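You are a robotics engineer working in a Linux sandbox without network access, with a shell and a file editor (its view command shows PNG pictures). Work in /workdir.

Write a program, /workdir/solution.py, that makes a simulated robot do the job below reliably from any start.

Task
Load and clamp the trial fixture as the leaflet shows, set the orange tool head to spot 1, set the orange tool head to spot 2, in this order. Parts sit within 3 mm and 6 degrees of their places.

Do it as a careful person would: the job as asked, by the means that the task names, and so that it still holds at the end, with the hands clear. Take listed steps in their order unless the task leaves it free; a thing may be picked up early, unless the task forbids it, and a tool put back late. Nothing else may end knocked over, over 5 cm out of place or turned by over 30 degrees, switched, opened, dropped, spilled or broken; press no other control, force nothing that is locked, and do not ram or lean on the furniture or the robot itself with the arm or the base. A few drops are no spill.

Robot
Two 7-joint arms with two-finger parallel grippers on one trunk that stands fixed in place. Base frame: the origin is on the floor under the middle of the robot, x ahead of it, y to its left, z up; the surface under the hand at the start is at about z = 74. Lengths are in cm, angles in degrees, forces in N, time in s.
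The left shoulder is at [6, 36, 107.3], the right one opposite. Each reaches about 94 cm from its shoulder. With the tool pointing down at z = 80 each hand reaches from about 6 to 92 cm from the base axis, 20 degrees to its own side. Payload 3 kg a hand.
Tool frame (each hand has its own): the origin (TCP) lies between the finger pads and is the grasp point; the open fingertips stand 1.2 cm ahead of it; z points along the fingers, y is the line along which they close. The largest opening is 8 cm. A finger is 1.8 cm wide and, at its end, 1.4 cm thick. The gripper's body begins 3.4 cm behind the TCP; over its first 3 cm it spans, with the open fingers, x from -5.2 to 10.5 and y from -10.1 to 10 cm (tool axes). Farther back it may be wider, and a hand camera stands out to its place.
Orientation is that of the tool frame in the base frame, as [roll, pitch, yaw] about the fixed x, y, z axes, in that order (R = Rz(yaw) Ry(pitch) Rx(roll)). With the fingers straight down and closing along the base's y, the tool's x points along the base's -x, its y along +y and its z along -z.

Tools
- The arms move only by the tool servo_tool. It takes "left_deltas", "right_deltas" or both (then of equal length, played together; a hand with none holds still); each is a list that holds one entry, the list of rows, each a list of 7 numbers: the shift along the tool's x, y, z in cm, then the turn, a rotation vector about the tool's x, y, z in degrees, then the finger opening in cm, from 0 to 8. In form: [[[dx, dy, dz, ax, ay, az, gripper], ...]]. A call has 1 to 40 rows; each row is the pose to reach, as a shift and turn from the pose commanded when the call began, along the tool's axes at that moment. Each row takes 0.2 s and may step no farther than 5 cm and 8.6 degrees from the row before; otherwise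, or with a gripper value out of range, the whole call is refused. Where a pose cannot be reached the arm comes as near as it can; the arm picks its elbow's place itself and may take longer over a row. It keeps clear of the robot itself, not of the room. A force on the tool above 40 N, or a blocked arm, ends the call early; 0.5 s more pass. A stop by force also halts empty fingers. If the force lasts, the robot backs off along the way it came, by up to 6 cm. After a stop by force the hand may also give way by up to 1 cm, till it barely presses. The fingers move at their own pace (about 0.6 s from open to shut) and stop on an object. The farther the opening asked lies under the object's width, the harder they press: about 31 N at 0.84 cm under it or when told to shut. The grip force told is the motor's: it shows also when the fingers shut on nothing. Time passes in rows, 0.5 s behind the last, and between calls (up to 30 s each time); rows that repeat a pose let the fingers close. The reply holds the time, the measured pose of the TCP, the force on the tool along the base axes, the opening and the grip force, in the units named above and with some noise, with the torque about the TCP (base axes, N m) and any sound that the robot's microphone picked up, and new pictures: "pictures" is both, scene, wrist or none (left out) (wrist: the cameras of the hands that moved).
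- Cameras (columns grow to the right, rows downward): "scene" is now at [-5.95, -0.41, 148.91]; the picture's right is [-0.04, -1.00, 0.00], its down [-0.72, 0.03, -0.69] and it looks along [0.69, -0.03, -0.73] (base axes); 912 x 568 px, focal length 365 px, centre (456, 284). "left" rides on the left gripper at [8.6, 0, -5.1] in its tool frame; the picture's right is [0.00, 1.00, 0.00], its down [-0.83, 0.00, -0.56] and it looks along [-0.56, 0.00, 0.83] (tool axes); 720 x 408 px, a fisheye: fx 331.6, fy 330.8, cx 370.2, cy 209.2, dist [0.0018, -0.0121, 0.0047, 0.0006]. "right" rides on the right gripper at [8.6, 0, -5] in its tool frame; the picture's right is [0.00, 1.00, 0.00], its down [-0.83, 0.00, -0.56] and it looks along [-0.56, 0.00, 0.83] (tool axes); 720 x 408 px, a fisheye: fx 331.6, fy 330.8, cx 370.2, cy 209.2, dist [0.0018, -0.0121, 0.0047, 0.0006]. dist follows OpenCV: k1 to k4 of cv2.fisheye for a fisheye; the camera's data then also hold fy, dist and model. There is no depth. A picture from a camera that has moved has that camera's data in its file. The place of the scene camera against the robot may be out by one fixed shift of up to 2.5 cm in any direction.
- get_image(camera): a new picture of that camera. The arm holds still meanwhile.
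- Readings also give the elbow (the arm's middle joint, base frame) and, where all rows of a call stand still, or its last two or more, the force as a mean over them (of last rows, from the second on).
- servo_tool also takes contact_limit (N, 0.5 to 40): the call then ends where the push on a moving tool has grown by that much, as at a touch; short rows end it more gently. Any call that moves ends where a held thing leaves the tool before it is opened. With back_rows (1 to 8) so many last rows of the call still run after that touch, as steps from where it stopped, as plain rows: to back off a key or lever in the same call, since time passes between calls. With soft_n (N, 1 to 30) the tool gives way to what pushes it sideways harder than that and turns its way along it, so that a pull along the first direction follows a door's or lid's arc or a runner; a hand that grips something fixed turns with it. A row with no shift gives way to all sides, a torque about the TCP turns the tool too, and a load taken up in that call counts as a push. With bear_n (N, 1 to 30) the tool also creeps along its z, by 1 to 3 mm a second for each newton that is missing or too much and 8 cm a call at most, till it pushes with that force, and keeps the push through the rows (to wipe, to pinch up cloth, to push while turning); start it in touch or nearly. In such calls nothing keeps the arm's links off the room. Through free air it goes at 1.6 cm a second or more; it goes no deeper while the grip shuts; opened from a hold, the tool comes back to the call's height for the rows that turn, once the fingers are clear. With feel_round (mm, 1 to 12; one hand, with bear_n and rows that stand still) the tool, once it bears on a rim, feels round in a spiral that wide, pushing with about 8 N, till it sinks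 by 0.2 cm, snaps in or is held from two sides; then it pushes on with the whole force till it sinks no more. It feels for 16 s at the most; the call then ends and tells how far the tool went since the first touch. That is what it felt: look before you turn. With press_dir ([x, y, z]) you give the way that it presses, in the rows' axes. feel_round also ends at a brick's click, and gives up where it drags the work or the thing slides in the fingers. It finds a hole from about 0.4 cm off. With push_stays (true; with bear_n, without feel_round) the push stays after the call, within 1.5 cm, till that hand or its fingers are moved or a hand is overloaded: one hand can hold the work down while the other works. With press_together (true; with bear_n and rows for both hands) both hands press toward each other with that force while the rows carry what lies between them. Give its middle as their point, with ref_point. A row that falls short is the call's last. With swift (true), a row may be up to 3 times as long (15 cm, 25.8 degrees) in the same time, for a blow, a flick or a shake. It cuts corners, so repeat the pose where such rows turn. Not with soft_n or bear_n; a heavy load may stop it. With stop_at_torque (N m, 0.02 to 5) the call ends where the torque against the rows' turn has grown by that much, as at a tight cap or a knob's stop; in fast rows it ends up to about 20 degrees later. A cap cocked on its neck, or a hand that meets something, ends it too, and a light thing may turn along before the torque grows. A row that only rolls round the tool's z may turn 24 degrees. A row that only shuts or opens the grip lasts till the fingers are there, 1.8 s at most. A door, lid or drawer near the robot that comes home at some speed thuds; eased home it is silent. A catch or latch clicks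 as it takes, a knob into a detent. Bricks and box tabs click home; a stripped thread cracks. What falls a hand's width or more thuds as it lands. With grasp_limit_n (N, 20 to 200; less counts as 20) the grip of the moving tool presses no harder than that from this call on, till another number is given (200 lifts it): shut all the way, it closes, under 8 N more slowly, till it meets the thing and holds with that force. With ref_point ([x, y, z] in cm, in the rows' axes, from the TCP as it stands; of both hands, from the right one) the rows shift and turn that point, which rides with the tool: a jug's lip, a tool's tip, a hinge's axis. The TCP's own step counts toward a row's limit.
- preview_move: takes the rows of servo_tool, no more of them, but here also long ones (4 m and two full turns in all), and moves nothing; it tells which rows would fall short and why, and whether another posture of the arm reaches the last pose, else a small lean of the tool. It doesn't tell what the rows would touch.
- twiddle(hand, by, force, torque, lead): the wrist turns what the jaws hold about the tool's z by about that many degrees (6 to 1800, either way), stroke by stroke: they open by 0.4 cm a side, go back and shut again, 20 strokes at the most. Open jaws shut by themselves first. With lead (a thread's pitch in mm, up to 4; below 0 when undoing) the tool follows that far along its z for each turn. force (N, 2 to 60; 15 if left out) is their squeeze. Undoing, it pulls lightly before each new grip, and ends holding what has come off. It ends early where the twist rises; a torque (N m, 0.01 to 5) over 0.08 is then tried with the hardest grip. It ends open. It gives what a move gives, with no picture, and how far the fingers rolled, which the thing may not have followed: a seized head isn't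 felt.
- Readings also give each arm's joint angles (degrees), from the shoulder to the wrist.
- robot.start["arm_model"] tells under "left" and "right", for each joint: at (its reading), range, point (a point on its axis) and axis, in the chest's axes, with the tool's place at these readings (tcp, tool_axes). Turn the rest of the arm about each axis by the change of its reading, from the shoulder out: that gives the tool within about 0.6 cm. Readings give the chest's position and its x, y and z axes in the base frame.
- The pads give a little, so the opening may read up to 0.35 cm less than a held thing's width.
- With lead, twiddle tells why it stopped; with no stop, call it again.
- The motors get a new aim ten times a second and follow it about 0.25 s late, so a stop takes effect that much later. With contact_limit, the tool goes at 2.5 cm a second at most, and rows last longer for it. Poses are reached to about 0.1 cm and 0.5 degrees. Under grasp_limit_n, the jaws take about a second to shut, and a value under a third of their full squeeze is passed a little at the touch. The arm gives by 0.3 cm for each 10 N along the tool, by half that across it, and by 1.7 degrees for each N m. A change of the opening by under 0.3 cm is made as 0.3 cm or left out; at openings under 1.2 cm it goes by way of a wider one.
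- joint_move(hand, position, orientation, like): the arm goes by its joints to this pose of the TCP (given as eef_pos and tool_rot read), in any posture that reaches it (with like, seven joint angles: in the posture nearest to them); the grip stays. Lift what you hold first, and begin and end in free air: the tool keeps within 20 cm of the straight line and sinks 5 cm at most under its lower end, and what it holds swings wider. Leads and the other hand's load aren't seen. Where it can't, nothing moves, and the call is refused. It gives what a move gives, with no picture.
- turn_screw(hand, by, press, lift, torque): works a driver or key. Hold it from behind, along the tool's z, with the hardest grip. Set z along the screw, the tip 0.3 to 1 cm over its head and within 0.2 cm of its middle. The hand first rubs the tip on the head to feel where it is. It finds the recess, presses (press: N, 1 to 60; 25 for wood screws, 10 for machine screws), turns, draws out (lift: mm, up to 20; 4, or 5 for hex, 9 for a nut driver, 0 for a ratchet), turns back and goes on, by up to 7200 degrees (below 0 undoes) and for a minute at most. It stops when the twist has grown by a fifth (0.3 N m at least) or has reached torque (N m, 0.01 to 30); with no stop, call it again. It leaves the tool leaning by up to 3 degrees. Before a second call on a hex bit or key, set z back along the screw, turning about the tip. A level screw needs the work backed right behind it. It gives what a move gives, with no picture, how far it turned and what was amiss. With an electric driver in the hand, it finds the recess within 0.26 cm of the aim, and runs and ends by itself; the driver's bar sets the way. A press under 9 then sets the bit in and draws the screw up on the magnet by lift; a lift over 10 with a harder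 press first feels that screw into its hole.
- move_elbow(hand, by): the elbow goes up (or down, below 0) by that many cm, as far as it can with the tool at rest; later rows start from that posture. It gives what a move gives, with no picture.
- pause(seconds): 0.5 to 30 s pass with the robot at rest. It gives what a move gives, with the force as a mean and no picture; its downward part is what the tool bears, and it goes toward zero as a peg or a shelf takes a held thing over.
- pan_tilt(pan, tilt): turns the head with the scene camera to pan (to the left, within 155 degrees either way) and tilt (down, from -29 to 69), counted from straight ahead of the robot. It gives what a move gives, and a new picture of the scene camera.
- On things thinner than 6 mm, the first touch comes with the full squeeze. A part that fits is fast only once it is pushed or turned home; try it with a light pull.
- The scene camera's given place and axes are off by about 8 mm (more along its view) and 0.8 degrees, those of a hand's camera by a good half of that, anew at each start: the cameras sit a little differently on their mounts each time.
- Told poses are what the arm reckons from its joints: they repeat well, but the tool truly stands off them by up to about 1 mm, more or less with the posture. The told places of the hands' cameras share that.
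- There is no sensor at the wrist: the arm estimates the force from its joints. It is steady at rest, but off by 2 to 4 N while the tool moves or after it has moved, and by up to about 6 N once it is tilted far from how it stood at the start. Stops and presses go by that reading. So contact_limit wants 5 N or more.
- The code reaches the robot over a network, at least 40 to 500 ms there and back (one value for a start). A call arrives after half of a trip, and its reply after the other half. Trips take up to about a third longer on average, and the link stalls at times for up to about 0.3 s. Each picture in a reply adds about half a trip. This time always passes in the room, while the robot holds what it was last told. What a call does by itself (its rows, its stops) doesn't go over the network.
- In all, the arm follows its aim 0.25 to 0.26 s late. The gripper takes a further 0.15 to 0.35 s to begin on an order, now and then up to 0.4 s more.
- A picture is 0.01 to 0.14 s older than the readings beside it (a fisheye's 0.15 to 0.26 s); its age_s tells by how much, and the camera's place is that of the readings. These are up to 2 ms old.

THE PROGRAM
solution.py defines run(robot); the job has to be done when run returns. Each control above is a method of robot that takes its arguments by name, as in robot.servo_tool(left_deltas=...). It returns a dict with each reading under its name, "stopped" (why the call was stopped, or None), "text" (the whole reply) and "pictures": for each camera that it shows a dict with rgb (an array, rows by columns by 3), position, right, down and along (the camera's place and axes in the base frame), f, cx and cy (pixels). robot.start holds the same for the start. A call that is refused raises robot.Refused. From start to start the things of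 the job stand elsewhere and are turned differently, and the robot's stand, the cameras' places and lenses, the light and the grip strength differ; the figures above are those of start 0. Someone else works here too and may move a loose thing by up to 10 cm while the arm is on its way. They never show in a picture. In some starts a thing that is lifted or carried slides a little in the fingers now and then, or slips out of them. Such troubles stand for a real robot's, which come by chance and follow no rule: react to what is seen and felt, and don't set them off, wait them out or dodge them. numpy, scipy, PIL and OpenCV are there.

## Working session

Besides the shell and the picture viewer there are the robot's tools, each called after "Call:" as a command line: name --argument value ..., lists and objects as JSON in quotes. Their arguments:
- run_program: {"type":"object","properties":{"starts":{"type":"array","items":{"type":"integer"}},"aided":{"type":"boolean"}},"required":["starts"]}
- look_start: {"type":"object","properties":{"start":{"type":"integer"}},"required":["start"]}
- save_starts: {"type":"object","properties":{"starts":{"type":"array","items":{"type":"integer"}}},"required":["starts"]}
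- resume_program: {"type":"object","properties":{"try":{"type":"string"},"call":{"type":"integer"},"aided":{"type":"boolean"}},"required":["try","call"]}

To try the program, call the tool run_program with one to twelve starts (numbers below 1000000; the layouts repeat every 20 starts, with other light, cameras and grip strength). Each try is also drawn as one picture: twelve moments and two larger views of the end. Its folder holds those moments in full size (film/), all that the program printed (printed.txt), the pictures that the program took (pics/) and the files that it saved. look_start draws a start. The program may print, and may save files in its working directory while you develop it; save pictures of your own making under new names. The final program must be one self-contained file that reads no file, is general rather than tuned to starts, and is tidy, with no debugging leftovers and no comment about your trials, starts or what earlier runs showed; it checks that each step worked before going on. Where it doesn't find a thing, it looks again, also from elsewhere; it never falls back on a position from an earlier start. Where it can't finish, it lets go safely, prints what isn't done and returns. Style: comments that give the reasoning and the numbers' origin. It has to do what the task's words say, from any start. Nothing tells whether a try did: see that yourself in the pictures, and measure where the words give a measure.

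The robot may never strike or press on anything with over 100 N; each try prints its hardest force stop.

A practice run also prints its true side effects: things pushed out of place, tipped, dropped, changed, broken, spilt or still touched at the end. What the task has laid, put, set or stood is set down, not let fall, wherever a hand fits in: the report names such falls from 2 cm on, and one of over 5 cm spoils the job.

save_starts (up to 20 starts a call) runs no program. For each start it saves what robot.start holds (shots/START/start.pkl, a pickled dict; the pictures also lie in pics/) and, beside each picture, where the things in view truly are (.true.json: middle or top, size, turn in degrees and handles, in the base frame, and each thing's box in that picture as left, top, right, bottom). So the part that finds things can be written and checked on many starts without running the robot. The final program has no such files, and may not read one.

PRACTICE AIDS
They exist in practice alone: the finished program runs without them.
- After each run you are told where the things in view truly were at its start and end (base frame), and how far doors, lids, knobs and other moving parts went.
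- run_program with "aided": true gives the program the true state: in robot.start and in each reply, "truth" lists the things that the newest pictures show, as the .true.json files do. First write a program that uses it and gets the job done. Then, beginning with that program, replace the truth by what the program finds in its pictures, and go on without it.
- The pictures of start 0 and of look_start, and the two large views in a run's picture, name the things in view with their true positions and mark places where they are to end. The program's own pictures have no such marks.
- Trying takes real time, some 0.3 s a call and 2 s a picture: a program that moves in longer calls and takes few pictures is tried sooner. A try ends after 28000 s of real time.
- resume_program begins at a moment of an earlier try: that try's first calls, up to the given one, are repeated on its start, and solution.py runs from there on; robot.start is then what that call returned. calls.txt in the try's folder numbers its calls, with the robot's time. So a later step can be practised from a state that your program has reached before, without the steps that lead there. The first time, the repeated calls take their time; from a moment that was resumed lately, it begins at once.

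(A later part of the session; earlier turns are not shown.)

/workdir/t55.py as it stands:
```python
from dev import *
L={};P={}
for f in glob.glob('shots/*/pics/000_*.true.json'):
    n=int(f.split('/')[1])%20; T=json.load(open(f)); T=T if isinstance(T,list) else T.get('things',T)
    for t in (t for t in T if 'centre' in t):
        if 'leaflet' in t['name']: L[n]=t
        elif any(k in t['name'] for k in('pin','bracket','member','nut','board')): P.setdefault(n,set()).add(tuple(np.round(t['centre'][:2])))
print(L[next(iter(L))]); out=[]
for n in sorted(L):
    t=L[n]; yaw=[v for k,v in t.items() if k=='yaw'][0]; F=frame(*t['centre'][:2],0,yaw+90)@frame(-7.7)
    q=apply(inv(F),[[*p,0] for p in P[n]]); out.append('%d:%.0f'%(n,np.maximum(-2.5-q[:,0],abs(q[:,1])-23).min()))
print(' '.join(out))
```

```bash
cd /workdir && sed -n 850,1420p solution.py
```

```text
        return np.vstack([PALM_SKIN, finger_points(max(self.opening, self.width)), *held])

    def holds(self):
        return self.part is not None and self.width > 0.4 * self.grasp.width


# --------------------------------------------------------------------------- getting about

UP = np.array([0.0, 0.0, 1.0])

# A hand round a part, and the direction from which it comes and in which it leaves.
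Stance = collections.namedtuple("Stance", "cost pose opening way", defaults=[UP])


def backed(pose, way, distance):
    """A pose on the way out of a stance: lifted just clear, and then this far along `way`."""
    return frame(*way * distance) @ raised(pose, 1.1)


def elbow_room(pose, opening, things, way=UP):
    """The room, up to 1.6, round a hand on the last 8 cm of its way to a pose.

    The fingers are known better than the palm. They are checked from a little higher up, as
    their tips are meant to come close to what the part rests on.
    """
    path = [backed(pose, way, distance) for distance in (0, 3.5, 7, 1.7)]
    return min(clearance(PALM_SKIN, [pose, *path[:3]], things, 1.6).min(),
               clearance(finger_points(opening), [raised(pose, 0.7), *path], things, 1.2).min()
               + 0.4)


def closes_freely(pose, width, opening, things):
    """Whether the pads catch none of the things as they close from `opening` to `width`."""
    stroke = np.arange(width / 2, opening / 2, 0.2)  # finer than the thinnest wall
    points = box((-0.9, 0, 0.9), np.r_[stroke, -stroke], (1.0, 0.3, -0.4))
    return clearance(points, [raised(pose, 0.2)], things, 0.5)[0] > 0


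def may_snag(pose, width, opening, things):
    """Whether fingertips that came 2 mm too low would meet a ledge, rather than a flat floor."""
    stroke = np.linspace(width / 2, opening / 2 + 1.4, 5)
    tips = apply(raised(pose, -0.2), box((-0.9, 0, 0.9), np.r_[stroke, -stroke], (1.2,)))
    sunk = clearance(np.zeros((1, 3)), [frame(*tip) for tip in tips], things, 0.5) < 0
    return sunk.any() and not sunk.all()


def straddle(part, pose, width, things):
    """The stance, at most 0.8 above a pose, in which the fingers go deepest round a part."""
    poses = [raised(pose, height) for height in np.arange(0, 0.81, 0.05)]
    if clearance(PALM_SKIN, poses[::16], things, 0.6).max() < 0.5:
        return None
    for opening in np.minimum(8, width + np.arange(0.6, 4, 0.3)):
        tips = finger_points(opening)
        play = clearance(tips, [raised(pose, height) for height in (0.4, 1.2, 3)], [part], floor=0)
        if play.min() > (0.18 if opening == 8 else 0.27):
            break
    else:
        return None
    free = clearance(tips, poses, things, 0.2) > 0.07
    pose = poses[free.argmax()]
    if not free.any() or not closes_freely(pose, width, opening, things):
        return None
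    for way in (UP, -pose[:3, 2]):  # the second reaches under an overhang
        room = elbow_room(pose, opening, [part, *things], way)
        drawn = [backed(part.pose, way, distance) for distance in (0, 2, 4, 7)]
        if room > 0.5 and (way is UP or clearance(part.kind.skin, drawn, things).min() > 0):
            cost = 3 * (1.6 - room) ** 2 + free.argmax() / 10 + (way is not UP)
            return Stance(cost, pose, opening, way)
    return None


def footing(kind, hold):
    """The tool pose, over a place on the bench, that stands a held part up there, or None."""
    points = np.vstack([apply(hold, kind.shape.corners), finger_points(0)])
    poses = [resting(tool(0, 0, 0, 0, tilt), points) for tilt in range(-40, 71)]
    best = min((pose for pose in poses if apply(pose, PALM.corners)[:, 2].min() > 0.35),
               key=lambda pose: lean_of(pose @ hold))
    return best if lean_of(best @ hold) < kind.steady else None


class Bench:
    """What is known of the things on the bench, and how the hands get about among them."""

    def __init__(self, robot):
        self.robot = robot
        self.hands = [Hand(robot, "left"), Hand(robot, "right")]
        self.origin = None                              # the fixture's pose
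        self.clamps = dict.fromkeys(SPOTS, CLAMP_OPEN)  # each lever's angle
        self.head = PARK                                # y of the tool head
        self.loose, self.loaded = [], []                # things on the bench and in the fixture

    def lever(self, y, angle):
        return self.origin @ frame(CLAMP_PIVOT[0], y, CLAMP_PIVOT[1], pitch=-angle)

    def things(self, *but):
        """All known things, but for the given things and shapes."""
        things = self.loose + self.loaded
        if self.origin is not None:
            things += [Thing(FIXTURE, self.origin),
                       Thing(TOOL_HEAD, self.origin @ frame(y=self.head)),
                       *(Thing(LEVER, self.lever(*clamp)) for clamp in self.clamps.items())]
        return [thing for thing in things if thing not in but and thing.shape not in but]

    def on_fixture(self, pose):
        point = apply(inv(self.origin), [pose[:3, 3]])
        return point[0, 2] > 1 and FIXTURE.distance(point)[0] < 1.5

    def under_leaflet(self, pose):
        places = [apply(inv(t.pose), pose[:3, 3]) for t in self.loose if t.kind is LEAFLETS]
        return any(x > -2.5 and abs(y) < LEAFLET.high[1] + 2 for x, y, _ in places)

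    def gets_to(self, hand, pose):
        """Whether an arm reaches a pose and can rise from it, with its forearm clear of things."""
        if not hand.reaches(pose, raised(pose, 10)):
            return False
        # The forearm ends in a drum of 5 cm radius that stands out 8 cm inwards along joint 6.
        pivots, axes, _ = hand.links(hand.posture(pose))
        drum = pivots[5] - hand.side * np.outer((0, 4, 8), axes[5])
        return clearance(drum, [np.eye(4)], self.things(), 7)[0] > 6.2

    def way_up(self, hand, pose):
        """The pose at or beside this one from which the hand and its load can rise straight up."""
        points, things = hand.points(), self.things()
        best, least = pose, np.inf
        for aside in (0, 1, 2.5, 4, 6):
            for bearing in range(0, 360, 45) if aside else [0]:
                if least > 0.15 * aside:
                    foot = frame(*apply(frame(yaw=bearing), [aside, 0, 0])) @ pose
                    across = np.linspace(pose, foot, int(2 * aside) + 1)
                    room = clearance(points, [raised(foot, height) for height in
                                              np.arange(1, 12, 1.3)], things, 1.3)
                    cost = 0.15 * aside + ((1.3 - room) ** 2).sum() + 10 * (room < 0.3).sum()
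                    if cost < least and (not aside
                                         or clearance(points, across, things).min() > 0.2):
                        best, least = foot, cost
        return best

    def travel(self, hand, goal, detour=()):
        """Go up, across and down, no higher than need be: a part that slips then falls least.

        `detour` holds further corners of the way across, each as a shift from its end.
        """
        if goal is not hand.home:
            self.park(*(other for other in self.hands if other is not hand))
        points, things = hand.points(), self.things()
        start, end = self.way_up(hand, hand.pose), self.way_up(hand, goal)
        for height in np.arange(TABLE_Z, 125, 1.5):
            a, b = (raised(pose, max(0, height - pose[2, 3])) for pose in (start, end))
            # Loose parts, at most 4.3 high, may have been moved to anywhere on the way.
            if min(apply(pose, points)[:, 2].min() for pose in (a, b)) > TABLE_Z + 5.5:
                stops = [a, *(shift @ b for shift in detour), b]
                corners, path = (sum(legs, []) for legs in zip(*map(hand.bend, stops, stops[1:])))
                if clearance(points, path, things).min() > 1.8:
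                    break
        hand.move(start, *corners, end, goal, step=3.5 if hand.part else 4.5)

    def park(self, *hands):
        for hand in hands:
            if gap(hand.pose, hand.home)[0] > 2:
                self.travel(hand, hand.home)
            if abs(hand.angles[2]) > 10:  # the elbow drifts outwards and never comes back by itself
                hand.read(self.robot.joint_move(
                    hand=hand.name, position=hand.reply[hand.name + "_eef_pos"],
                    orientation=hand.reply[hand.name + "_tool_rot"],
                    like=hand.posture(hand.home).tolist()))

    def approach(self, hand, goal, opening):
        """Travel with the empty hand, by way of its home if the elbow has to be set right."""
        if abs(hand.angles[2]) > 28:
            self.park(hand)
        if opening > hand.opening + 0.5 and clearance(
                finger_points(opening), [hand.pose], self.things())[0] < 2:
            hand.move(raised(hand.pose, 6))
        hand.opening = opening
        self.travel(hand, goal)

    def stances(self, part, pose, grasps, skews=(0,)):
        """The hands' best ways to hold a part that is at a pose: {(hand, grasp): stance}.

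        Fingers that close askew turn the part square to them, which needs room for the part.
        """
        things, result = self.things(part), {}
        for grasp in grasps:
            options = []
            for turn, skew in itertools.product(part.kind.turns, skews):
                stance = pose @ turn @ grasp.pose
                stance[:3, :3] = (frame(yaw=skew) @ stance)[:3, :3]
                if stance[2, 2] > -0.4:
                    continue
                opening = grasp.opening(skew)
                room = elbow_room(stance, opening, things)
                squared = raised(stance @ inv(grasp.pose), 0.7)
                if (room > 0.6 and closes_freely(stance, grasp.width, opening, things)
                        and (not skew or clearance(part.kind.skin, [squared], things)[0] > 0.4)):
                    snag = part in self.loose and may_snag(stance, grasp.width, opening, things)
                    cost = 3 * (1.6 - room) ** 2 + abs(skew) / 15 + 5 * snag + grasp.cost
                    options.append(Stance(cost, stance, opening))
            for hand in self.hands:
                ranked = [o._replace(cost=o.cost + hand.strain(o.pose)) for o in options]
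                for option in sorted(ranked, key=lambda option: option.cost):
                    if self.gets_to(hand, option.pose):
                        result[hand, grasp] = option
                        break
        return result

    def pinches(self, part, turns):
        """The same for a part that has fallen, with grasps made up for the way it lies.

        The hand may be turned off a waist's line by `turns`, and rolled otherwise than that line:
        the closing fingers bring the part round.
        """
        things, result = self.things(part), {}
        shifts = (0, -0.6, 0.6) if part.kind is NUTS else (0,)  # its flats are narrower than a pad
        for waist in part.kind.waists:
            lines = np.array([part.pose @ turn @ waist.pose @ frame(yaw=half)
                              for turn in part.kind.turns for half in (0, 180)])
            lines = lines[norm((lines - lines[0])[:, :3, 3], axis=1) < 0.01]
            slopes = abs(lines[:, 2, 1])
            level = lines[slopes < min(0.75, slopes.min() + (0.001 if part.kind.round else 0.4))]
            yaws = {round(yaw_of(line) + turn) % 360 for line in level for turn in turns}
            for yaw, roll in itertools.product(sorted(yaws), range(-30, 31, 10)):
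                axes = frame(*lines[0, :3, 3], yaw, 0, roll)
                line = lines[(lines[:, :3, 1] @ axes[:3, 1]).argmax()]
                swing = np.cross(axes[:3, :3].T @ line[:3, 1], [0, 1, 0])
                skew = np.degrees(np.arcsin(min(1, norm(swing))))
                if skew > min(50, 90 / waist.width, 200 / max(part.kind.size) + abs(roll) + 10):
                    continue
                squared = (axes @ twist([0, 0, 0, *swing * skew / (norm(swing) + 1e-9)])
                           @ inv(axes) @ part.pose)
                for tilt, shift in itertools.product((-30, -15, 0, 20, 40, 60), shifts):
                    pose = axes @ tool(shift, 0, 0.3, 0, tilt)
                    stance = straddle(part, pose, waist.width, things)
                    if stance is None:
                        continue
                    grasp = Grasp(inv(squared) @ stance.pose, waist.width)
                    cost = (stance.cost + waist.cost + abs(shift) + skew / 10
                            + (abs(tilt) + abs(roll)) / 40)
                    for hand in self.hands:
                        if self.gets_to(hand, stance.pose):
                            strain = hand.strain(stance.pose)
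                            result[hand, grasp] = stance._replace(cost=cost + strain)
        return result

    def drags(self, part):
        """For each direction, the longest way to draw a small part along under the fingertips.

        Each is given as the hand, its pose on the part, and the shift.
        """
        things, tips = self.things(part), finger_points(0)
        points = np.vstack([PALM_SKIN, tips])
        top = frame(*part.middle[:2], apply(part.pose, part.shape.corners)[:, 2].max())
        stances = []
        for roll, tilt, yaw in itertools.product((0, -20, 20), (0, -20, 20, 40), range(0, 360, 30)):
            pose = frame(yaw=yaw, roll=roll) @ tool(0, 0, 0, 0, tilt)
            heights = apply(pose, tips)[:, 2]
            pose = top @ resting(pose, tips[heights < heights.min() + 0.2])
            if elbow_room(pose, 0, things) > 0.5:
                stances += [(hand, pose) for hand in self.hands if self.gets_to(hand, pose)][:1]
        for bearing in range(0, 360, 30) if stances else ():
            shifts = [frame(*apply(frame(yaw=bearing), [d, 0, 0])) for d in np.arange(0.7, 9, 0.7)]

            def steps(points, pose, margin, shifts=shifts):
                path = [shift @ raised(pose, 0.2) for shift in shifts]
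                return np.argmin([*(clearance(points, path, things, 0.6) > margin), False])

            free = steps(part.kind.skin, part.pose, -0.05)
            if free > 2:
                lengths = [min(free, steps(points, pose, 0.4)) for _, pose in stances]
                if max(lengths) > 2:
                    yield *stances[np.argmax(lengths)], shifts[max(lengths) - 1]


# ---------------------------------------------------------------------------------- looking

LEVEL = [1, 1, 0.02, 0.01, 0.01, 10]     # the freedom of a thing that stands on a known surface
FALLEN = [1, 1, 0.5, 10, 10, 10]         # of one that lies anyhow
SEATED = [0.03, 0.03, 0.1, 0.3, 0.3, 5]  # and of one in its seat

BENCH_MIDDLE = (0, -12, 0)  # in the fixture's frame; the search reaches 72 cm to all sides

# Each hand's pictures of the fixture and of its half of the bench (mirrored for the right hand):
# x and y of the point looked at, the camera's distance, and the tool's yaw and tilt.
SURVEY = [(0, 4, 40, 0, 5), (2, 0, 24, 30, 10), (0, 0, 24, -50, 28), (0, 4, 24, -90, 0),
< truncated lines 284-313 >
...and = min(self.hands, key=lambda hand: abs(hand.polar(frame(*target))[0] - 50))
        bearing = hand.polar(frame(*target))[1]
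        for yaw, tilt in ((20, 20), (-70, 10), (-140, 10)):
            yield self.look(hand, target, distance, bearing + (yaw + turn) * hand.side, tilt)

    def spot_fixture(self):
        """Place the fixture to a few cm by its maroon plate in the scene camera."""
        picture = self.robot.start["pictures"]["scene"]
        for pan in (None, 0, 35, -35):
            if pan is not None:
                self.park(*self.hands)
                picture = self.robot.pan_tilt(pan=pan, tilt=48)["pictures"]["scene"]
            views = [View(picture, camera_pose(picture))]
            centre = np.array([60, 0, TABLE_Z + PLATE_TOP])
            for plate in patches(views, [], MAROON, FIXTURE.high - FIXTURE.low, centre, 60, 1):
                yaw = (yaw_of(plate) + 90) % 180 - 90  # its clamps face the robot
                starts = [frame(*plate[:2, 3], TABLE_Z, yaw + turn) @ frame(*-FIXTURE.middle[:2])
                          for turn in range(-9, 10, 3)]
                pose = refine(FIXTURE, scan(FIXTURE, starts, views, [], 7, 0.7), views, LEVEL)
                if agreement(FIXTURE, pose, views) > 0.25:
                    self.origin = pose
                    return
        raise Failed("the fixture is not to be seen")

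    def calibrate(self, hand, views):
        """Find the fixture's pose and how the camera really sits on the hand."""
        things = self.things(FIXTURE)
        tools = [view.pose @ inv(hand.eye) for view in views]

        def model(x):
            return (self.origin @ twist([*x[:3], 0, 0, x[3]]),
                    [pose @ twist(x[4:]) @ hand.eye for pose in tools])

        def adjust(spread, reaches):
            x = fit(FIXTURE, views, model, spread, things, reaches)
            self.origin, hand.eye = model(x)[0], twist(x[4:]) @ hand.eye

        # The fixture tells how the camera is turned. Where it sits is told better by the hand's
        # own pads, since that is free of the millimetre by which the arm misjudges its pose.
        adjust([1, 1, 0.05, 1] + [0.6] * 6, (8, 8, 5, 3, 2, 1.2))
        shift = fit(PADS, views, lambda x: (np.eye(4), [frame(*x) @ hand.eye] * len(views)),
                    [0.2] * 3, reaches=(5, 3, 2, 1.2, 1))
        hand.eye = frame(*shift) @ hand.eye
        adjust([0.2] * 4 + [0.001] * 3 + [0.05] * 3, (3, 2, 1.2))
        for view, pose in zip(views, tools):
            view.pose = pose @ hand.eye
        if agreement(FIXTURE, self.origin, views, things) < 0.45:
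            raise Failed(f"the {hand.name} camera does not make out the fixture")

    def levels(self, point):
        """The heights of the surfaces within 3 cm of a point that a part could lie on."""
        heights = [TABLE_Z]
        for thing in self.things():
            local = apply(inv(thing.pose), point)
            for corners in thing.shape.solids:
                low, high = corners.min(0), corners.max(0)
                top = apply(thing.pose, corners)[:, 2].max()
                if ((local > low - 3)[:2].all() and (local < high + 3)[:2].all()
                        and (high - low)[:2].prod() > 8 and top < TABLE_Z + 5
                        and all(abs(top - height) > 0.35 for height in heights)):
                    heights.append(top)
        return heights

    def tiles(self, views, centre, radius):
        """Places 6 cm apart, on each surface that is there. A wide search keeps to the wood."""
        wood, grid = plan_view(views, self.things(), WOOD, np.r_[centre[:2], TABLE_Z], radius, 6)
        wanted = (cv2.dilate(wood, np.ones((3, 3), np.uint8)) > -0.5) | (radius < 20)
        return [frame(*point[:2], height) for point in grid[wanted]
                if 20 < min(hand.polar(frame(*point))[0] for hand in self.hands) < 90
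                for height in self.levels(point)]

    def leads(self, kind, views, centre, radius):
        """Batches of leads to upright things, the likeliest first. A lead is a list of poses."""
        if kind is LEAFLETS:  # it matters only where it stands close behind the fixture
            yield [[self.origin @ frame(x, y, 0, yaw) for x in (22, 28, 34)
                    for yaw in range(-20, 21, 4)] for y in range(-18, 13, 6)]
            return
        if kind is NUTS:
            yield [[board.pose @ frame(x, y, RIB_TOP, yaw) for yaw in range(0, 60, 12)]
                   for board in self.loose if board.kind is BOARDS
                   for x in (-6, 0) for y in (-3, 3)]
        if not kind.small:  # it shows as a grey patch
            height = TABLE_Z + kind.shape.solids[0][:, 2].max()
            leads = [[frame(*patch[:2, 3], TABLE_Z, yaw_of(patch) + half + k * kind.yaw_step)
                      for half in range(0, 360 // len(kind.turns), 180) for k in range(-3, 4)]
                     for patch in patches(views, self.things(), GREY, kind.size,
                                          np.r_[centre[:2], height], radius + max(kind.size), 48)]
            for first in range(0, len(leads), 8):  # the floor beside the bench is grey too
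                yield leads[first:first + 8]
        if kind.small or (kind is BRACKETS and radius < 20):  # else it takes too long
            yaws = [0] if kind.round else np.arange(0, 360 / len(kind.turns), kind.yaw_step)
            yield [[tile @ frame(yaw=yaw) for yaw in yaws]
                   for tile in self.tiles(views, centre, radius)]

    def fallen_leads(self, kind, views, lost, radius):
        """The same for a part that may have tumbled from the pose where it was lost."""
        spin = 40 if kind is MEMBERS else 180  # the long cross member hardly turns as it falls
        yaws = yaw_of(lost) + np.arange(-spin, spin, kind.yaw_step)
        tiles = self.tiles(views, lost[:3, 3], radius)
        for pitch, roll in kind.falls if radius < 20 else kind.falls[:1]:
            rests = [resting(frame(0, 0, 0, yaw, pitch, roll), kind.shape.corners) for yaw in yaws]
            yield [[tile @ rest for rest in rests] for tile in tiles]

    def missing(self, kind):
        return max(1, len(kind.seats)) - sum(t.kind is kind for t in self.loose + self.loaded)

    def forget(self, part):
        self.loose = [other for other in self.loose if other is not part]
        self.lost[part.kind].insert(0, part.pose)

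    def match(self, kind, starts, views, things, span, spread):
        """A thing of this kind fitted within `span` of the start poses: its agreement and pose."""
        shape, fallen, spread = kind.shape, spread is FALLEN, np.array(spread, float)
        start = scan(shape, starts, views, things, span, span / 12)
        if kind.round:
            spread[5] = 0.001
        if fallen:
            if kind.small:  # its height is better known from what it rests on than it is seen
                spread[2] = 0.005
            place, cameras = start @ inv(resting(start, shape.corners)), [v.pose for v in views]

            def model(x):
                turned = resting(start @ twist([0, 0, 0, *x[3:]]), shape.corners)
                return frame(*x[:3]) @ place @ turned, cameras

            pose = model(fit(shape, views, model, spread, things, (4, 3, 3, 2, 2, 1.2, 1)))[0]
        else:
            pose = refine(shape, start, views, spread, things)
        # The cross member's long edges fit as well on any rail, or when it is shifted lengthwise.
        return agreement(shape, pose, views, things, crosswise=kind is MEMBERS), pose

    def confirm(self, part, views, span, strictness=1.0):
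        """Measure a part anew, or forget it if it is gone. Returns whether it is still there."""
        spread = LEVEL if lean_of(part.pose) < 0.5 else FALLEN
        score, pose = self.match(part.kind, [part.pose], views, self.things(part), span, spread)
        if score <= strictness * part.kind.proof:
            self.forget(part)
            return False
        part.pose = pose
        return True

    def is_new(self, kind, pose):
        """Whether the first pictures showed all parts of this kind, and all of them elsewhere."""
        apart = [norm((part.pose - pose)[:3, 3]) > max(kind.size) / 2
                 for part in self.at_first if part.kind is kind]
        return sum(apart) == len(kind.seats) > 0

    def follow(self, kind, starts, views, spread):
        """Follow up a lead. Returns the agreement and the pose, if there is anything to it."""
        shape, things, close_up = kind.shape, self.things(), len(views) <= 3
        shown = views if close_up else best_views(views, shape, starts[len(starts) // 2], things, 3)
        pose = scan(shape, starts, shown, things, 3.3, 0.275)
        # The leaflet's print and stand have edges like parts, and a hand has no room there.
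        if agreement(shape, pose, shown, things) < 0.1 or self.under_leaflet(pose):
            return None
        shown = best_views(views, shape, pose, things, 4)
        if len(shown) < (2 if kind.small else 1):  # in one picture any screw looks like a pin
            return None
        score, pose = self.match(kind, [pose], shown, things, 1, spread)
        # Where a part has newly come to lie, the edges that were there at first are not its own.
        if (spread is FALLEN or (kind.small and self.on_fixture(pose))
                or (close_up and self.is_new(kind, pose))):
            before = best_views(self.overview or views, shape, pose, things, 3)
            score -= max(0, agreement(shape, pose, before, things, kind is MEMBERS) - 0.05)
        # A real part rests on something and reaches into nothing.
        rests = not kind.seats or abs(clearance(kind.skin, [pose], things)[0]) < 0.3
        return (score, pose) if rests and score > 0.6 * kind.proof else None

    def candidates(self, kind, batches, views, spread):
        """New parts that the leads seem to show, with their agreement, while any is missing."""
        seen = []
        for leads in batches if self.missing(kind) else ():
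            found = filter(None, [self.follow(kind, starts, views, spread) for starts in leads])
            for score, pose in sorted(found, key=lambda find: -find[0]):
                part = Part(kind, pose)
                others = self.loose + self.loaded + [other for best, other in seen if best > score]
                if all(norm(part.middle - other.middle) > min(kind.size[:2]) * 0.9
                       for other in others if other.kind is kind):
                    seen.append((score, part))
                    yield score, part
                    if not self.missing(kind):
                        return

    def collect(self, kind, batches, views, spread):
        for score, part in self.candidates(kind, batches, views, spread):
            if score > kind.proof:
                self.loose.append(part)

    def take_stock(self, views, centre, radius):
        """Forget what the pictures show to be gone, and search them for all that is missing."""
        for part in list(self.loose):
            shown = best_views(views, part.shape, part.pose, self.things(part), 3)
            if shown and part.kind is not LEAFLETS and norm(part.middle - centre) < radius + 10:
                self.confirm(part, shown, 0.6)
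        for kind in (LEAFLETS, BOARDS, MEMBERS, BRACKETS, NUTS, PINS):  # large things hide small
            self.collect(kind, self.leads(kind, views, centre, radius), views, LEVEL)

    def survey(self, turn=0):
        """Look over the whole bench with both hands; `turn` gives other points of view."""
        overview = []
        for hand in self.hands:
            views = []
            for x, y, distance, yaw, tilt in SURVEY:
                views.append(self.look(hand, apply(self.origin, [x, y * hand.side, 0]), distance,
                                       (yaw + turn) * hand.side, tilt))
                if len(views) == 1 and not self.overview:
                    # The scene camera's error is undone before the hand goes down.
                    starts = [self.origin @ frame(yaw=yaw) for yaw in (-3, -1.5, 0, 1.5, 3)]
                    self.origin = refine(FIXTURE, scan(FIXTURE, starts, views, [], 7, 0.4), views,
                                         LEVEL, reaches=(8, 5, 3, 2))
            if not self.overview:
                self.calibrate(hand, views)
            overview += views
        self.take_stock(overview, apply(self.origin, BENCH_MIDDLE), 72)
        return overview

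    def examine(self, kind, candidates):
        """Look closely at the likeliest candidates, and try each way that a part can lie there."""
        ranked = []
        for score, part in candidates:
            ranked.append((score, frame(*part.middle, yaw_of(part.pose))))
            if score > kind.proof + 0.05:
                break
        for _, place in sorted(ranked, key=lambda find: -find[0])[:3]:
            if not self.missing(kind):
                break
            views = list(self.look_around(place[:3, 3], 15 + max(kind.size) / 3, self.turn))
            upright = self.candidates(kind, self.leads(kind, views, place[:3, 3], 0), views, LEVEL)
            falls = sum(self.fallen_leads(kind, views, place, 0), [])
            stands, lies = (next(finds, (0, None))
                            for finds in (upright, self.candidates(kind, [falls], views, FALLEN)))
            score, part = lies if lies[0] > stands[0] + 0.05 else stands  # freedom gains a bit
            if score > kind.proof:
                self.loose.append(part)

    def search(self, kind):
        """Look for parts from several sides: where they were lost, on the fixture, everywhere."""
        self.turn = {0: 50, 50: -25, -25: 0}[self.turn]  # so that no search repeats the last one
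        places = []
        for pose in self.lost[kind][:4] + [self.origin] if self.lost[kind] else ():
            if all(norm((pose - place)[:2, 3]) > 7 for place in places):
                places.append(pose)
        for lost in places:
            centre, views = np.r_[lost[:2, 3], TABLE_Z + 1], []
            for view in self.look_around(centre, 27, self.turn):
                views.append(view)
                if len(views) > 1:
                    self.take_stock(views, centre, 12)
                if len(views) > 2:
                    leads = self.fallen_leads(kind, views, lost, 6 if kind is MEMBERS else 12)
                    self.examine(kind, self.candidates(kind, leads, views, FALLEN))
                if not self.missing(kind):
                    return
        views, middle = self.survey(self.turn - 35), self.origin @ frame(*BENCH_MIDDLE)
        leads = self.leads(kind, views, middle[:3, 3], 72)
        self.examine(kind, self.candidates(kind, leads, views, LEVEL))
        if kind is PINS:  # only they roll far and then lie otherwise than upright
            leads = self.fallen_leads(kind, views, middle, 72)
            self.examine(kind, self.candidates(kind, leads, views, FALLEN))
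```

```bash
cd /workdir && sed -n 1420,1782p solution.py
```

```text
            self.examine(kind, self.candidates(kind, leads, views, FALLEN))


# ---------------------------------------------------------------------------------- the job

class Job(Survey):
    """The steps of the task. Each checks its own result and raises Failed if that is amiss."""

    def __init__(self, robot):
        super().__init__(robot)
        self.tried = []  # the stances taken so far: after a setback, another is preferred

    def prepare(self):
        self.spot_fixture()
        self.overview = self.survey()
        self.at_first = [Part(part.kind, part.pose) for part in self.loose]

    def fixture_in(self, view, place, *held):
        """The fixture's pose as one picture has it, which takes in the arm's error just there."""
        return refine(FIXTURE, self.origin, [view], [0.1, 0.1, 0.06, 0.04, 0.04, 0.1],
                      [*self.things(FIXTURE), *held], about=place)

    def options(self, part, at_goal, fans=((0,), (-16, 16), (-48, -32, 32, 48))):
        """Ways to pick a part up: cost, part, hand, grasp and stance.

        Each time that the part will have to be set down on its way costs 100.
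        """
        kind, options = part.kind, []
        if lean_of(part.pose) < 8:
            skews = (0, -12, 12, -24, 24, -36, 36) if kind is BRACKETS else (0,)
            for key, stance in self.stances(part, part.pose, kind.grasps, skews).items():
                options.append((stance.cost + at_goal.get(key, [100])[0], part, *key, stance))
        for turns in fans:
            for key, stance in self.pinches(part, turns).items() if not options else ():
                stands = footing(kind, inv(key[1].pose)) is not None
                options.append((stance.cost + (100 if stands else 200), part, *key, stance))
        return options

    def dislodge(self, part):
        """Draw a part that no grasp fits out of its corner, if that can be done; then forget it."""
        def merit(drag):
            moved = Part(part.kind, drag[2] @ part.pose)
            costs = [option[0] for option in self.options(moved, {}, [(0,)])]
            return norm(drag[2][:3, 3]) - min(costs, default=300)

        self.forget(part)
        best = max(self.drags(part), key=merit, default=None) if part.kind.small else None
        if best:
            hand, pose, shift = best
            self.approach(hand, raised(pose, 3), 0)
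            hand.lower(raised(pose, -0.5), 0.3)
            hand.press(hand.line(hand.pose, shift @ hand.pose, 0.5), bear_n=7)
            hand.move(raised(hand.pose, 1.5), step=1)
            self.lost[part.kind][0] = shift @ part.pose

    def choose(self, kind, goal):
        """The best option to serve a goal. A part that fell on the fixture is taken first."""
        at_goal = self.stances(Part(kind, goal), goal, kind.grasps)
        parts = [part for part in self.loose if part.kind is kind]
        parts = [part for part in parts if self.on_fixture(part.pose)] or parts
        options = [option for part in parts for option in self.options(part, at_goal)]
        if not options:
            for part in parts:
                self.dislodge(part)
            raise Failed(f"no {kind.name} is found where a hand can take it")
        best = min(options, key=lambda option: option[0] + 3 * sum(
            near(option[-1].pose, pose, 0.5, 8) for pose in self.tried))
        self.tried.append(best[-1].pose)
        return best[1:]

    def pick(self, part, hand, grasp, stance):
        seen = Part(part.kind, part.pose)
        self.approach(hand, backed(stance.pose, stance.way, 7), stance.opening)

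        def aim(span, strictness):
            view, skin = hand.view(), apply(part.pose, part.kind.skin)
            # A picture tells nothing of a part that has fallen behind something.
            hidden = view.sees(skin, self.things(part)).sum() < 0.6 * view.sees(skin).sum()
            if not hidden and not self.confirm(part, [view], span, strictness):
                raise Failed(f"the {part.kind.name} is no longer where it was")
            turn = untwist(part.pose @ inv(seen.pose))[5]
            return frame(*part.middle[:2], yaw=turn) @ frame(*-seen.middle[:2]) @ stance.pose

        # Someone may move the part at any time, so it is measured again up to the last moment.
        hand.move(backed(aim(1.2, 1.0), stance.way, 2), step=2)
        pose = aim(0.4, 0.75)
        left = hand.lower(pose, 0.5)
        if left < 0.3:
            hand.set_fingers(0)
        # The pads give a little. A fallen part may stay askew, and so seem wider than it is.
        under, over = (0.3, 0.15) if grasp in part.kind.grasps else (0.6, 0.6)
        fits = -min(under, 0.6 * grasp.width) < hand.width - grasp.width < over
        if left >= 0.3 or hand.reply["stopped"] or not fits:
            hand.set_fingers(stance.opening)
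            hand.move(backed(pose, stance.way, 2), backed(pose, stance.way, 7), step=1.5)
            self.forget(part)
            raise Failed(f"the {part.kind.name} did not come between the fingers as it should")
        self.loose.remove(part)
        # The pads centre the part and square it up; along them it stays where it was.
        drift = untwist(inv(hand.pose) @ pose) * [1, 0, 1, 0, 1, 0]
        hand.part, hand.grasp, hand.hold = part, grasp, twist(drift) @ inv(grasp.pose)
        hand.move(backed(hand.pose, UP, 0), step=0.6)
        if stance.way is not UP:
            hand.move(backed(pose, stance.way, 7), step=1)

    def measure_hold(self, hand):
        """See how the part sits in the fingers, where it can slide and swivel between the pads."""
        view, part = hand.view(), hand.part
        if not hand.holds():
            raise Failed(f"the {part.kind.name} has slipped out")
        kind, shape, views = part.kind, part.shape, [view]
        same = refine(shape, hand.pose @ hand.hold, views, [0.03, 0.03, 0.03, 0.2, 0.2, 0.3],
                      about=hand.pose)
        # A part slides down by its weight. Of a small one, a single picture cannot tell a slide
        # along the line of sight, so only large ones are also searched for along the pads.
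        plumb = tool(*hand.pose[:3, 3], yaw_of(hand.pose))
        along = 0.15 if kind.small else 1
        starts = [hand.pose @ frame(pitch=swivel) @ hand.hold for swivel in range(-24, 25, 4)]
        slid = scan(shape, starts, views, [], 1.2, 0.08, (plumb[:3, [0, 2]] * [along, 1]).T)
        slid = refine(shape, slid, views, [0.2 * along, 0.03, 0.2, 0.2, 3, 0.3], about=plumb)
        scores = [agreement(shape, pose, views) for pose in (same, slid)]
        part.pose = slid if scores[1] > scores[0] + 0.08 else same  # freedom gains a bit
        if agreement(shape, part.pose, views, crosswise=kind is MEMBERS) < 0.6 * kind.proof:
            self.set_aside(hand)
            raise Failed(f"the {kind.name} is not made out between the fingers")
        hand.hold = inv(hand.pose) @ part.pose
        return view

    def stance_at(self, hand, goal):
        """The tool pose that brings the held part to a goal, or None."""
        # Of the grasps for fallen parts, only those on a flat wall hold one square enough.
        if hand.grasp not in hand.part.kind.grasps and (hand.part.kind.small or hand.width > 6):
            return None
        grasp = Grasp(inv(hand.hold), hand.grasp.width)
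        stance = self.stances(hand.part, goal, [grasp]).get((hand, grasp))
        return stance.pose if stance else None

    def release(self, hand):
        """Let go of the held part, which counts as lost till it is seen again."""
        hand.part.pose = hand.pose @ hand.hold
        self.forget(hand.part)
        hand.part = None
        hand.set_fingers(hand.grasp.opening(), lift=0.2)  # which takes the push off the fingertips
        hand.move(raised(hand.pose, 1), raised(hand.pose, 5.8), step=2)

    def take_up(self):
        """Sort out what a setback has left in the hands. Returns the hand that holds a part."""
        for hand in self.hands:
            if hand.part and not hand.holds():
                self.forget(Part(hand.part.kind, hand.pose @ hand.hold))
                hand.part = None
            elif hand.part and hand.reply["stopped"] and clearance(
                    hand.part.kind.skin, [hand.pose @ hand.hold], self.things())[0] < 0.5:
                self.release(hand)  # it has caught on something, which is not to be forced
        return next((hand for hand in self.hands if hand.part), None)

    def free_places(self, kind):
        """Points on bare bench with room for a part and a hand, those in easiest reach first."""
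        radius = min(5, norm(kind.size[:2]) / 2)
        wood, grid = plan_view(self.overview, self.things(), WOOD, self.origin[:3, 3], 50, 1)
        # Closing the gaps counts in the places where parts lay when the pictures were taken.
        bench = cv2.morphologyEx((wood > 0.3).astype(np.uint8), cv2.MORPH_CLOSE, np.ones((9, 9)))
        inside = cv2.distanceTransform(bench, cv2.DIST_L2, 3) > radius + 4
        places = [frame(*point[:2], TABLE_Z) for point in grid[::3, ::3][inside[::3, ::3]]]
        ring = np.vstack([circle(0, 0, 1, r, 16) for r in np.arange(0, radius + 4.5)])
        room = clearance(ring, places, self.things()) if places else []
        return sorted((place for place, free in zip(places, room) if free > 0.95),
                      key=lambda place: max(abs(hand.polar(place)[0] - 45) for hand in self.hands))

    def set_aside(self, hand, goal=None):
        """Set the held part on the bench, where and as a new grasp best takes it to the goal.

        If the hand cannot tilt far enough to stand it up, it is laid down as it lay before.
        """
        part, kind = hand.part, hand.part.kind
        at_goal = {} if goal is None else self.stances(part, goal, kind.grasps)
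        over = footing(kind, hand.hold)
        stands = over is not None
        if not stands:
            over = resting(hand.pose, apply(hand.hold, part.shape.corners))
        things, options = self.things(), []
        for place, yaw in itertools.product(self.free_places(kind)[:60:3], range(0, 360, 30)):
            pose = place @ frame(yaw=yaw) @ over
            lies = pose @ hand.hold
            if (clearance(kind.skin, [lies], things, floor=0)[0] > 2
                    and elbow_room(pose, 7, things) > 0.3 and self.gets_to(hand, pose)):
                if stands:
                    lies = frame(*lies[:2, 3], TABLE_Z, yaw_of(lies))
                onward = [option[0] for option in self.options(Part(kind, lies), at_goal, [(0,)])]
                options.append((min(onward, default=300) + hand.strain(pose), pose, lies))
                if len(options) > 40 or options[-1][0] < 3 + len(options) / 4 or goal is None:
                    break
        if not options:
            raise Failed(f"there is no room to set the {kind.name} down")
        _, pose, lies = min(options, key=lambda option: option[0])
        self.travel(hand, raised(pose, 3))
        hand.move(raised(pose, 1), step=1.5)
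        hand.lower(raised(pose, -0.1), 0.15)
        self.release(hand)
        if hand.grasp in kind.grasps:  # then it stands just where it was put
            self.loose.append(Part(kind, lies))

    def by_lane(self, hand, seat, stance):
        """The detour that brings a small part in from the right along the lane behind the bar.

        There a hand can get at it again, whereas it would wedge among the clamps and studs.
        """
        start, y = apply(inv(self.origin), hand.pose[:3, 3])[1], seat[1, 3]
        shifts = [frame(*self.origin[:3, :3] @ [LANE[0], dy, 0]) for dy in (LANE[1] - y, -2)]
        passes = hand.part.kind.small and start < STUDS[-1] - 1 < y
        return shifts if passes and hand.reaches(*(shifts @ raised(stance, 8))) else []

    def insert(self, hand, seat, stance):
        """Aim the held part at its seat and lower it home."""
        part = hand.part
        seat = inv(self.origin) @ stance @ hand.hold  # the same seat, turned as the hand has it
        self.travel(hand, raised(stance, 4), self.by_lane(hand, seat, stance))
        for width in (3, 5, 7):
            for _ in range(3):
                view = self.measure_hold(hand)
                stance = self.fixture_in(view, self.origin @ seat, part) @ seat @ inv(hand.hold)
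                if near(hand.pose, raised(stance, 4), 0.5, 3):
                    break
                hand.move(raised(stance, 4), step=1)
            hand.move(raised(stance, 2.5), step=0.8)
            left = hand.lower(raised(stance, -0.1), 0.25)
            if left > 0.3 and hand.holds():
                hand.press([hand.pose] * 3, bear_n=10, feel_round=width)
                left = hand.pose[2, 3] - stance[2, 3]
            if left < 0.3 or not hand.holds():
                self.release(hand)
                return
            hand.move(raised(hand.pose, 4 - left), step=0.8)
        self.set_aside(hand)
        raise Failed(f"the {part.kind.name} does not go home")

    def check_seat(self, kind, seat, views):
        """Count a part as loaded if a picture shows it safely within 3 mm and 6 degrees."""
        for view in views:
            goal = self.fixture_in(view, self.origin @ seat) @ seat
            _, pose = self.match(kind, [goal], [view], self.things(), 0.12, SEATED)
            score = agreement(kind.shape, pose, [view], self.things())
            if score > kind.proof and near(goal, pose, 0.25, 4.5):
                self.loaded.append(Part(kind, self.origin @ seat))
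                del self.lost[kind][0]
                return True
        return False

    def load(self, kind, seat):
        """Bring one part into its seat, carrying on from wherever the last attempt broke off."""
        goal = self.origin @ seat
        for _ in range(4):  # a part may need to be set down to change the grasp or the hand
            hand = self.take_up()
            if hand is None:
                if self.missing(kind):
                    fell_near = any(norm((pose - goal)[:2, 3]) < 4 for pose in self.lost[kind][:1])
                    if fell_near and self.check_seat(kind, seat, self.look_around(goal[:3, 3], 18)):
                        return
                    self.search(kind)
                part, hand, grasp, stance = self.choose(kind, goal)
                self.pick(part, hand, grasp, stance)
            stance = self.stance_at(hand, goal)
            if stance is None:
                self.set_aside(hand, goal)
                continue
            self.insert(hand, seat, stance)
            views = itertools.chain([hand.view()], self.look_around(goal[:3, 3], 18))
            if not self.check_seat(kind, seat, views):
                raise Failed(f"the {kind.name} is not seen in its seat")
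            return
        raise Failed(f"no grasp takes the {kind.name} to its seat")

    def hand_for(self, path):
        able = [hand for hand in self.hands if hand.reaches(*path)]
        if not able:
            raise Failed("it is out of reach")
        return min(able, key=lambda hand: max(map(hand.strain, path)))

    def take_hold(self, hand, pose, width):
        """Come down on a handle of this width and grip it."""
        self.approach(hand, raised(pose, 4), width + 2)
        if hand.lower(pose, 0.5) < 0.5:
            hand.set_fingers(0)
        if abs(hand.width - width) > 0.4:
            self.let_go(hand, width)
            raise Failed("the fingers missed the handle")

    def let_go(self, hand, width):
        hand.set_fingers(width + 2)
        hand.move(raised(hand.pose, 6), step=2)

    def shut_clamp(self, y):
        """Pinch the red grip 6.8 cm from the pivot and swing it up, a little past its catch."""
        # The grip swivels between the pads, so the hand need only follow a part of the turn.
        yaw = yaw_of(self.origin)
        arc = [tool(*apply(self.lever(y, angle), [0, 0, 6.8]), yaw, 25 - 0.3 * angle)
               for angle in np.linspace(self.clamps[y], -2, 20)]
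        hand = self.hand_for(arc[::6])
        self.take_hold(hand, arc[0], 1.6)
        hand.servo(arc + arc[-1:])
        self.let_go(hand, 1.6)
        self.clamps[y] = 0
        views = [self.look(hand, self.lever(y, 0)[:3, 3], 22, -50 * hand.side, 5)]
        scores = {angle: agreement(LEVER, self.lever(y, angle), views, self.things(LEVER))
                  for angle in range(0, 90, 2)}
        self.clamps[y] = max(scores, key=scores.get)
        if self.clamps[y] > 2:
            raise Failed("the clamp is not shut")

    def set_head(self, y):
        """Slide the tool head by its knob into the detent of a spot, and leave it there."""
        # The arm gives and may stop short of the detent: after a near miss it aims past by as much.
        aim = 2 * y - self.head if abs(self.head - y) < 0.7 else y
        start, end = (self.origin @ tool(KNOB[0], at, KNOB[1]) for at in (self.head, aim))
        hand = self.hand_for([start, end])
        self.take_hold(hand, start, 2.2)
        hand.servo(hand.line(hand.pose, end, 1.0) + [end] * 2)
        self.head = apply(inv(self.origin), hand.pose[:3, 3])[1]
        self.let_go(hand, 2.2)
        view = self.look(hand, apply(self.origin, [2, self.head, 8]), 26, yaw_of(self.origin), -5)
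        origin = self.fixture_in(view, self.origin @ frame(y=y))
        pose = refine(TOOL_HEAD, origin @ frame(y=self.head), [view],
                      [0.01, 0.5, 0.01, 0.01, 0.01, 0.01], self.things(TOOL_HEAD), about=origin,
                      reaches=(8, 5, 3, 2, 1.2))
        self.head = apply(inv(origin), pose[:3, 3])[1]
        if abs(self.head - y) > 0.25:
            raise Failed(f"the tool head stands {abs(self.head - y):.1f} cm off the spot")

    def withdraw(self):
        """Set down whatever is still held, and take the hands clear."""
        holder = self.take_up()
        if holder:
            self.set_aside(holder)
        for hand in self.hands:
            if hand.opening == 0:
                self.let_go(hand, min(hand.width, 6))
        self.park(*self.hands)


def attempt(robot, name, step, *arguments):
    """Try a step several times: parts get moved, slide and slip. Returns whether it worked."""
    for _ in range(6):
        try:
            step(*arguments)
            return True
        except (Failed, robot.Refused) as setback:
            print(f"{name}: {setback}")
    return False


def run(robot):
    job = Job(robot)
    steps = [("find the fixture and the parts", job.prepare)]
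    for kind in (PINS, MEMBERS, BRACKETS, NUTS):
        steps += [(f"load {kind.name} {number}", job.load, kind, seat)
                  for number, seat in enumerate(kind.seats, 1)]
    steps += [(f"shut clamp {number}", job.shut_clamp, y) for number, y in enumerate(SPOTS, 1)]
    steps += [(f"set the tool head to spot {number}", job.set_head, y)
              for number, y in enumerate(SPOTS, 1)]
    while steps and attempt(robot, *steps[0]):
        del steps[0]
    attempt(robot, "take the hands clear", job.withdraw)
    print("Not done: " + ", ".join(step[0] for step in steps) if steps else "The job is done.")
```

```bash
cd /workdir && sed -i "s/'middle'/'centre'/g; s/if 'turn' in k/if k=='yaw'/" t55.py && python t55.py; cp solution.py final_c.py; cp -r src src_038; md5sum solution.py
```

```text
{'name': 'leaflet', 'centre': [81.6, 13.6, 87.3], 'size': [42.0, 19.3, 26.5], 'yaw': -93.0, 'tilt': 0, 'foot_top_z': [74.0, 100.5], 'box': [202, 208, 547, 412]}
0:16 1:21 2:19 4:15 7:16 9:5 10:16 11:31 12:24 13:5 14:14 15:23 17:11 18:17 19:20
d0629505bda03ccdca6d82561fc2b560  solution.py
```

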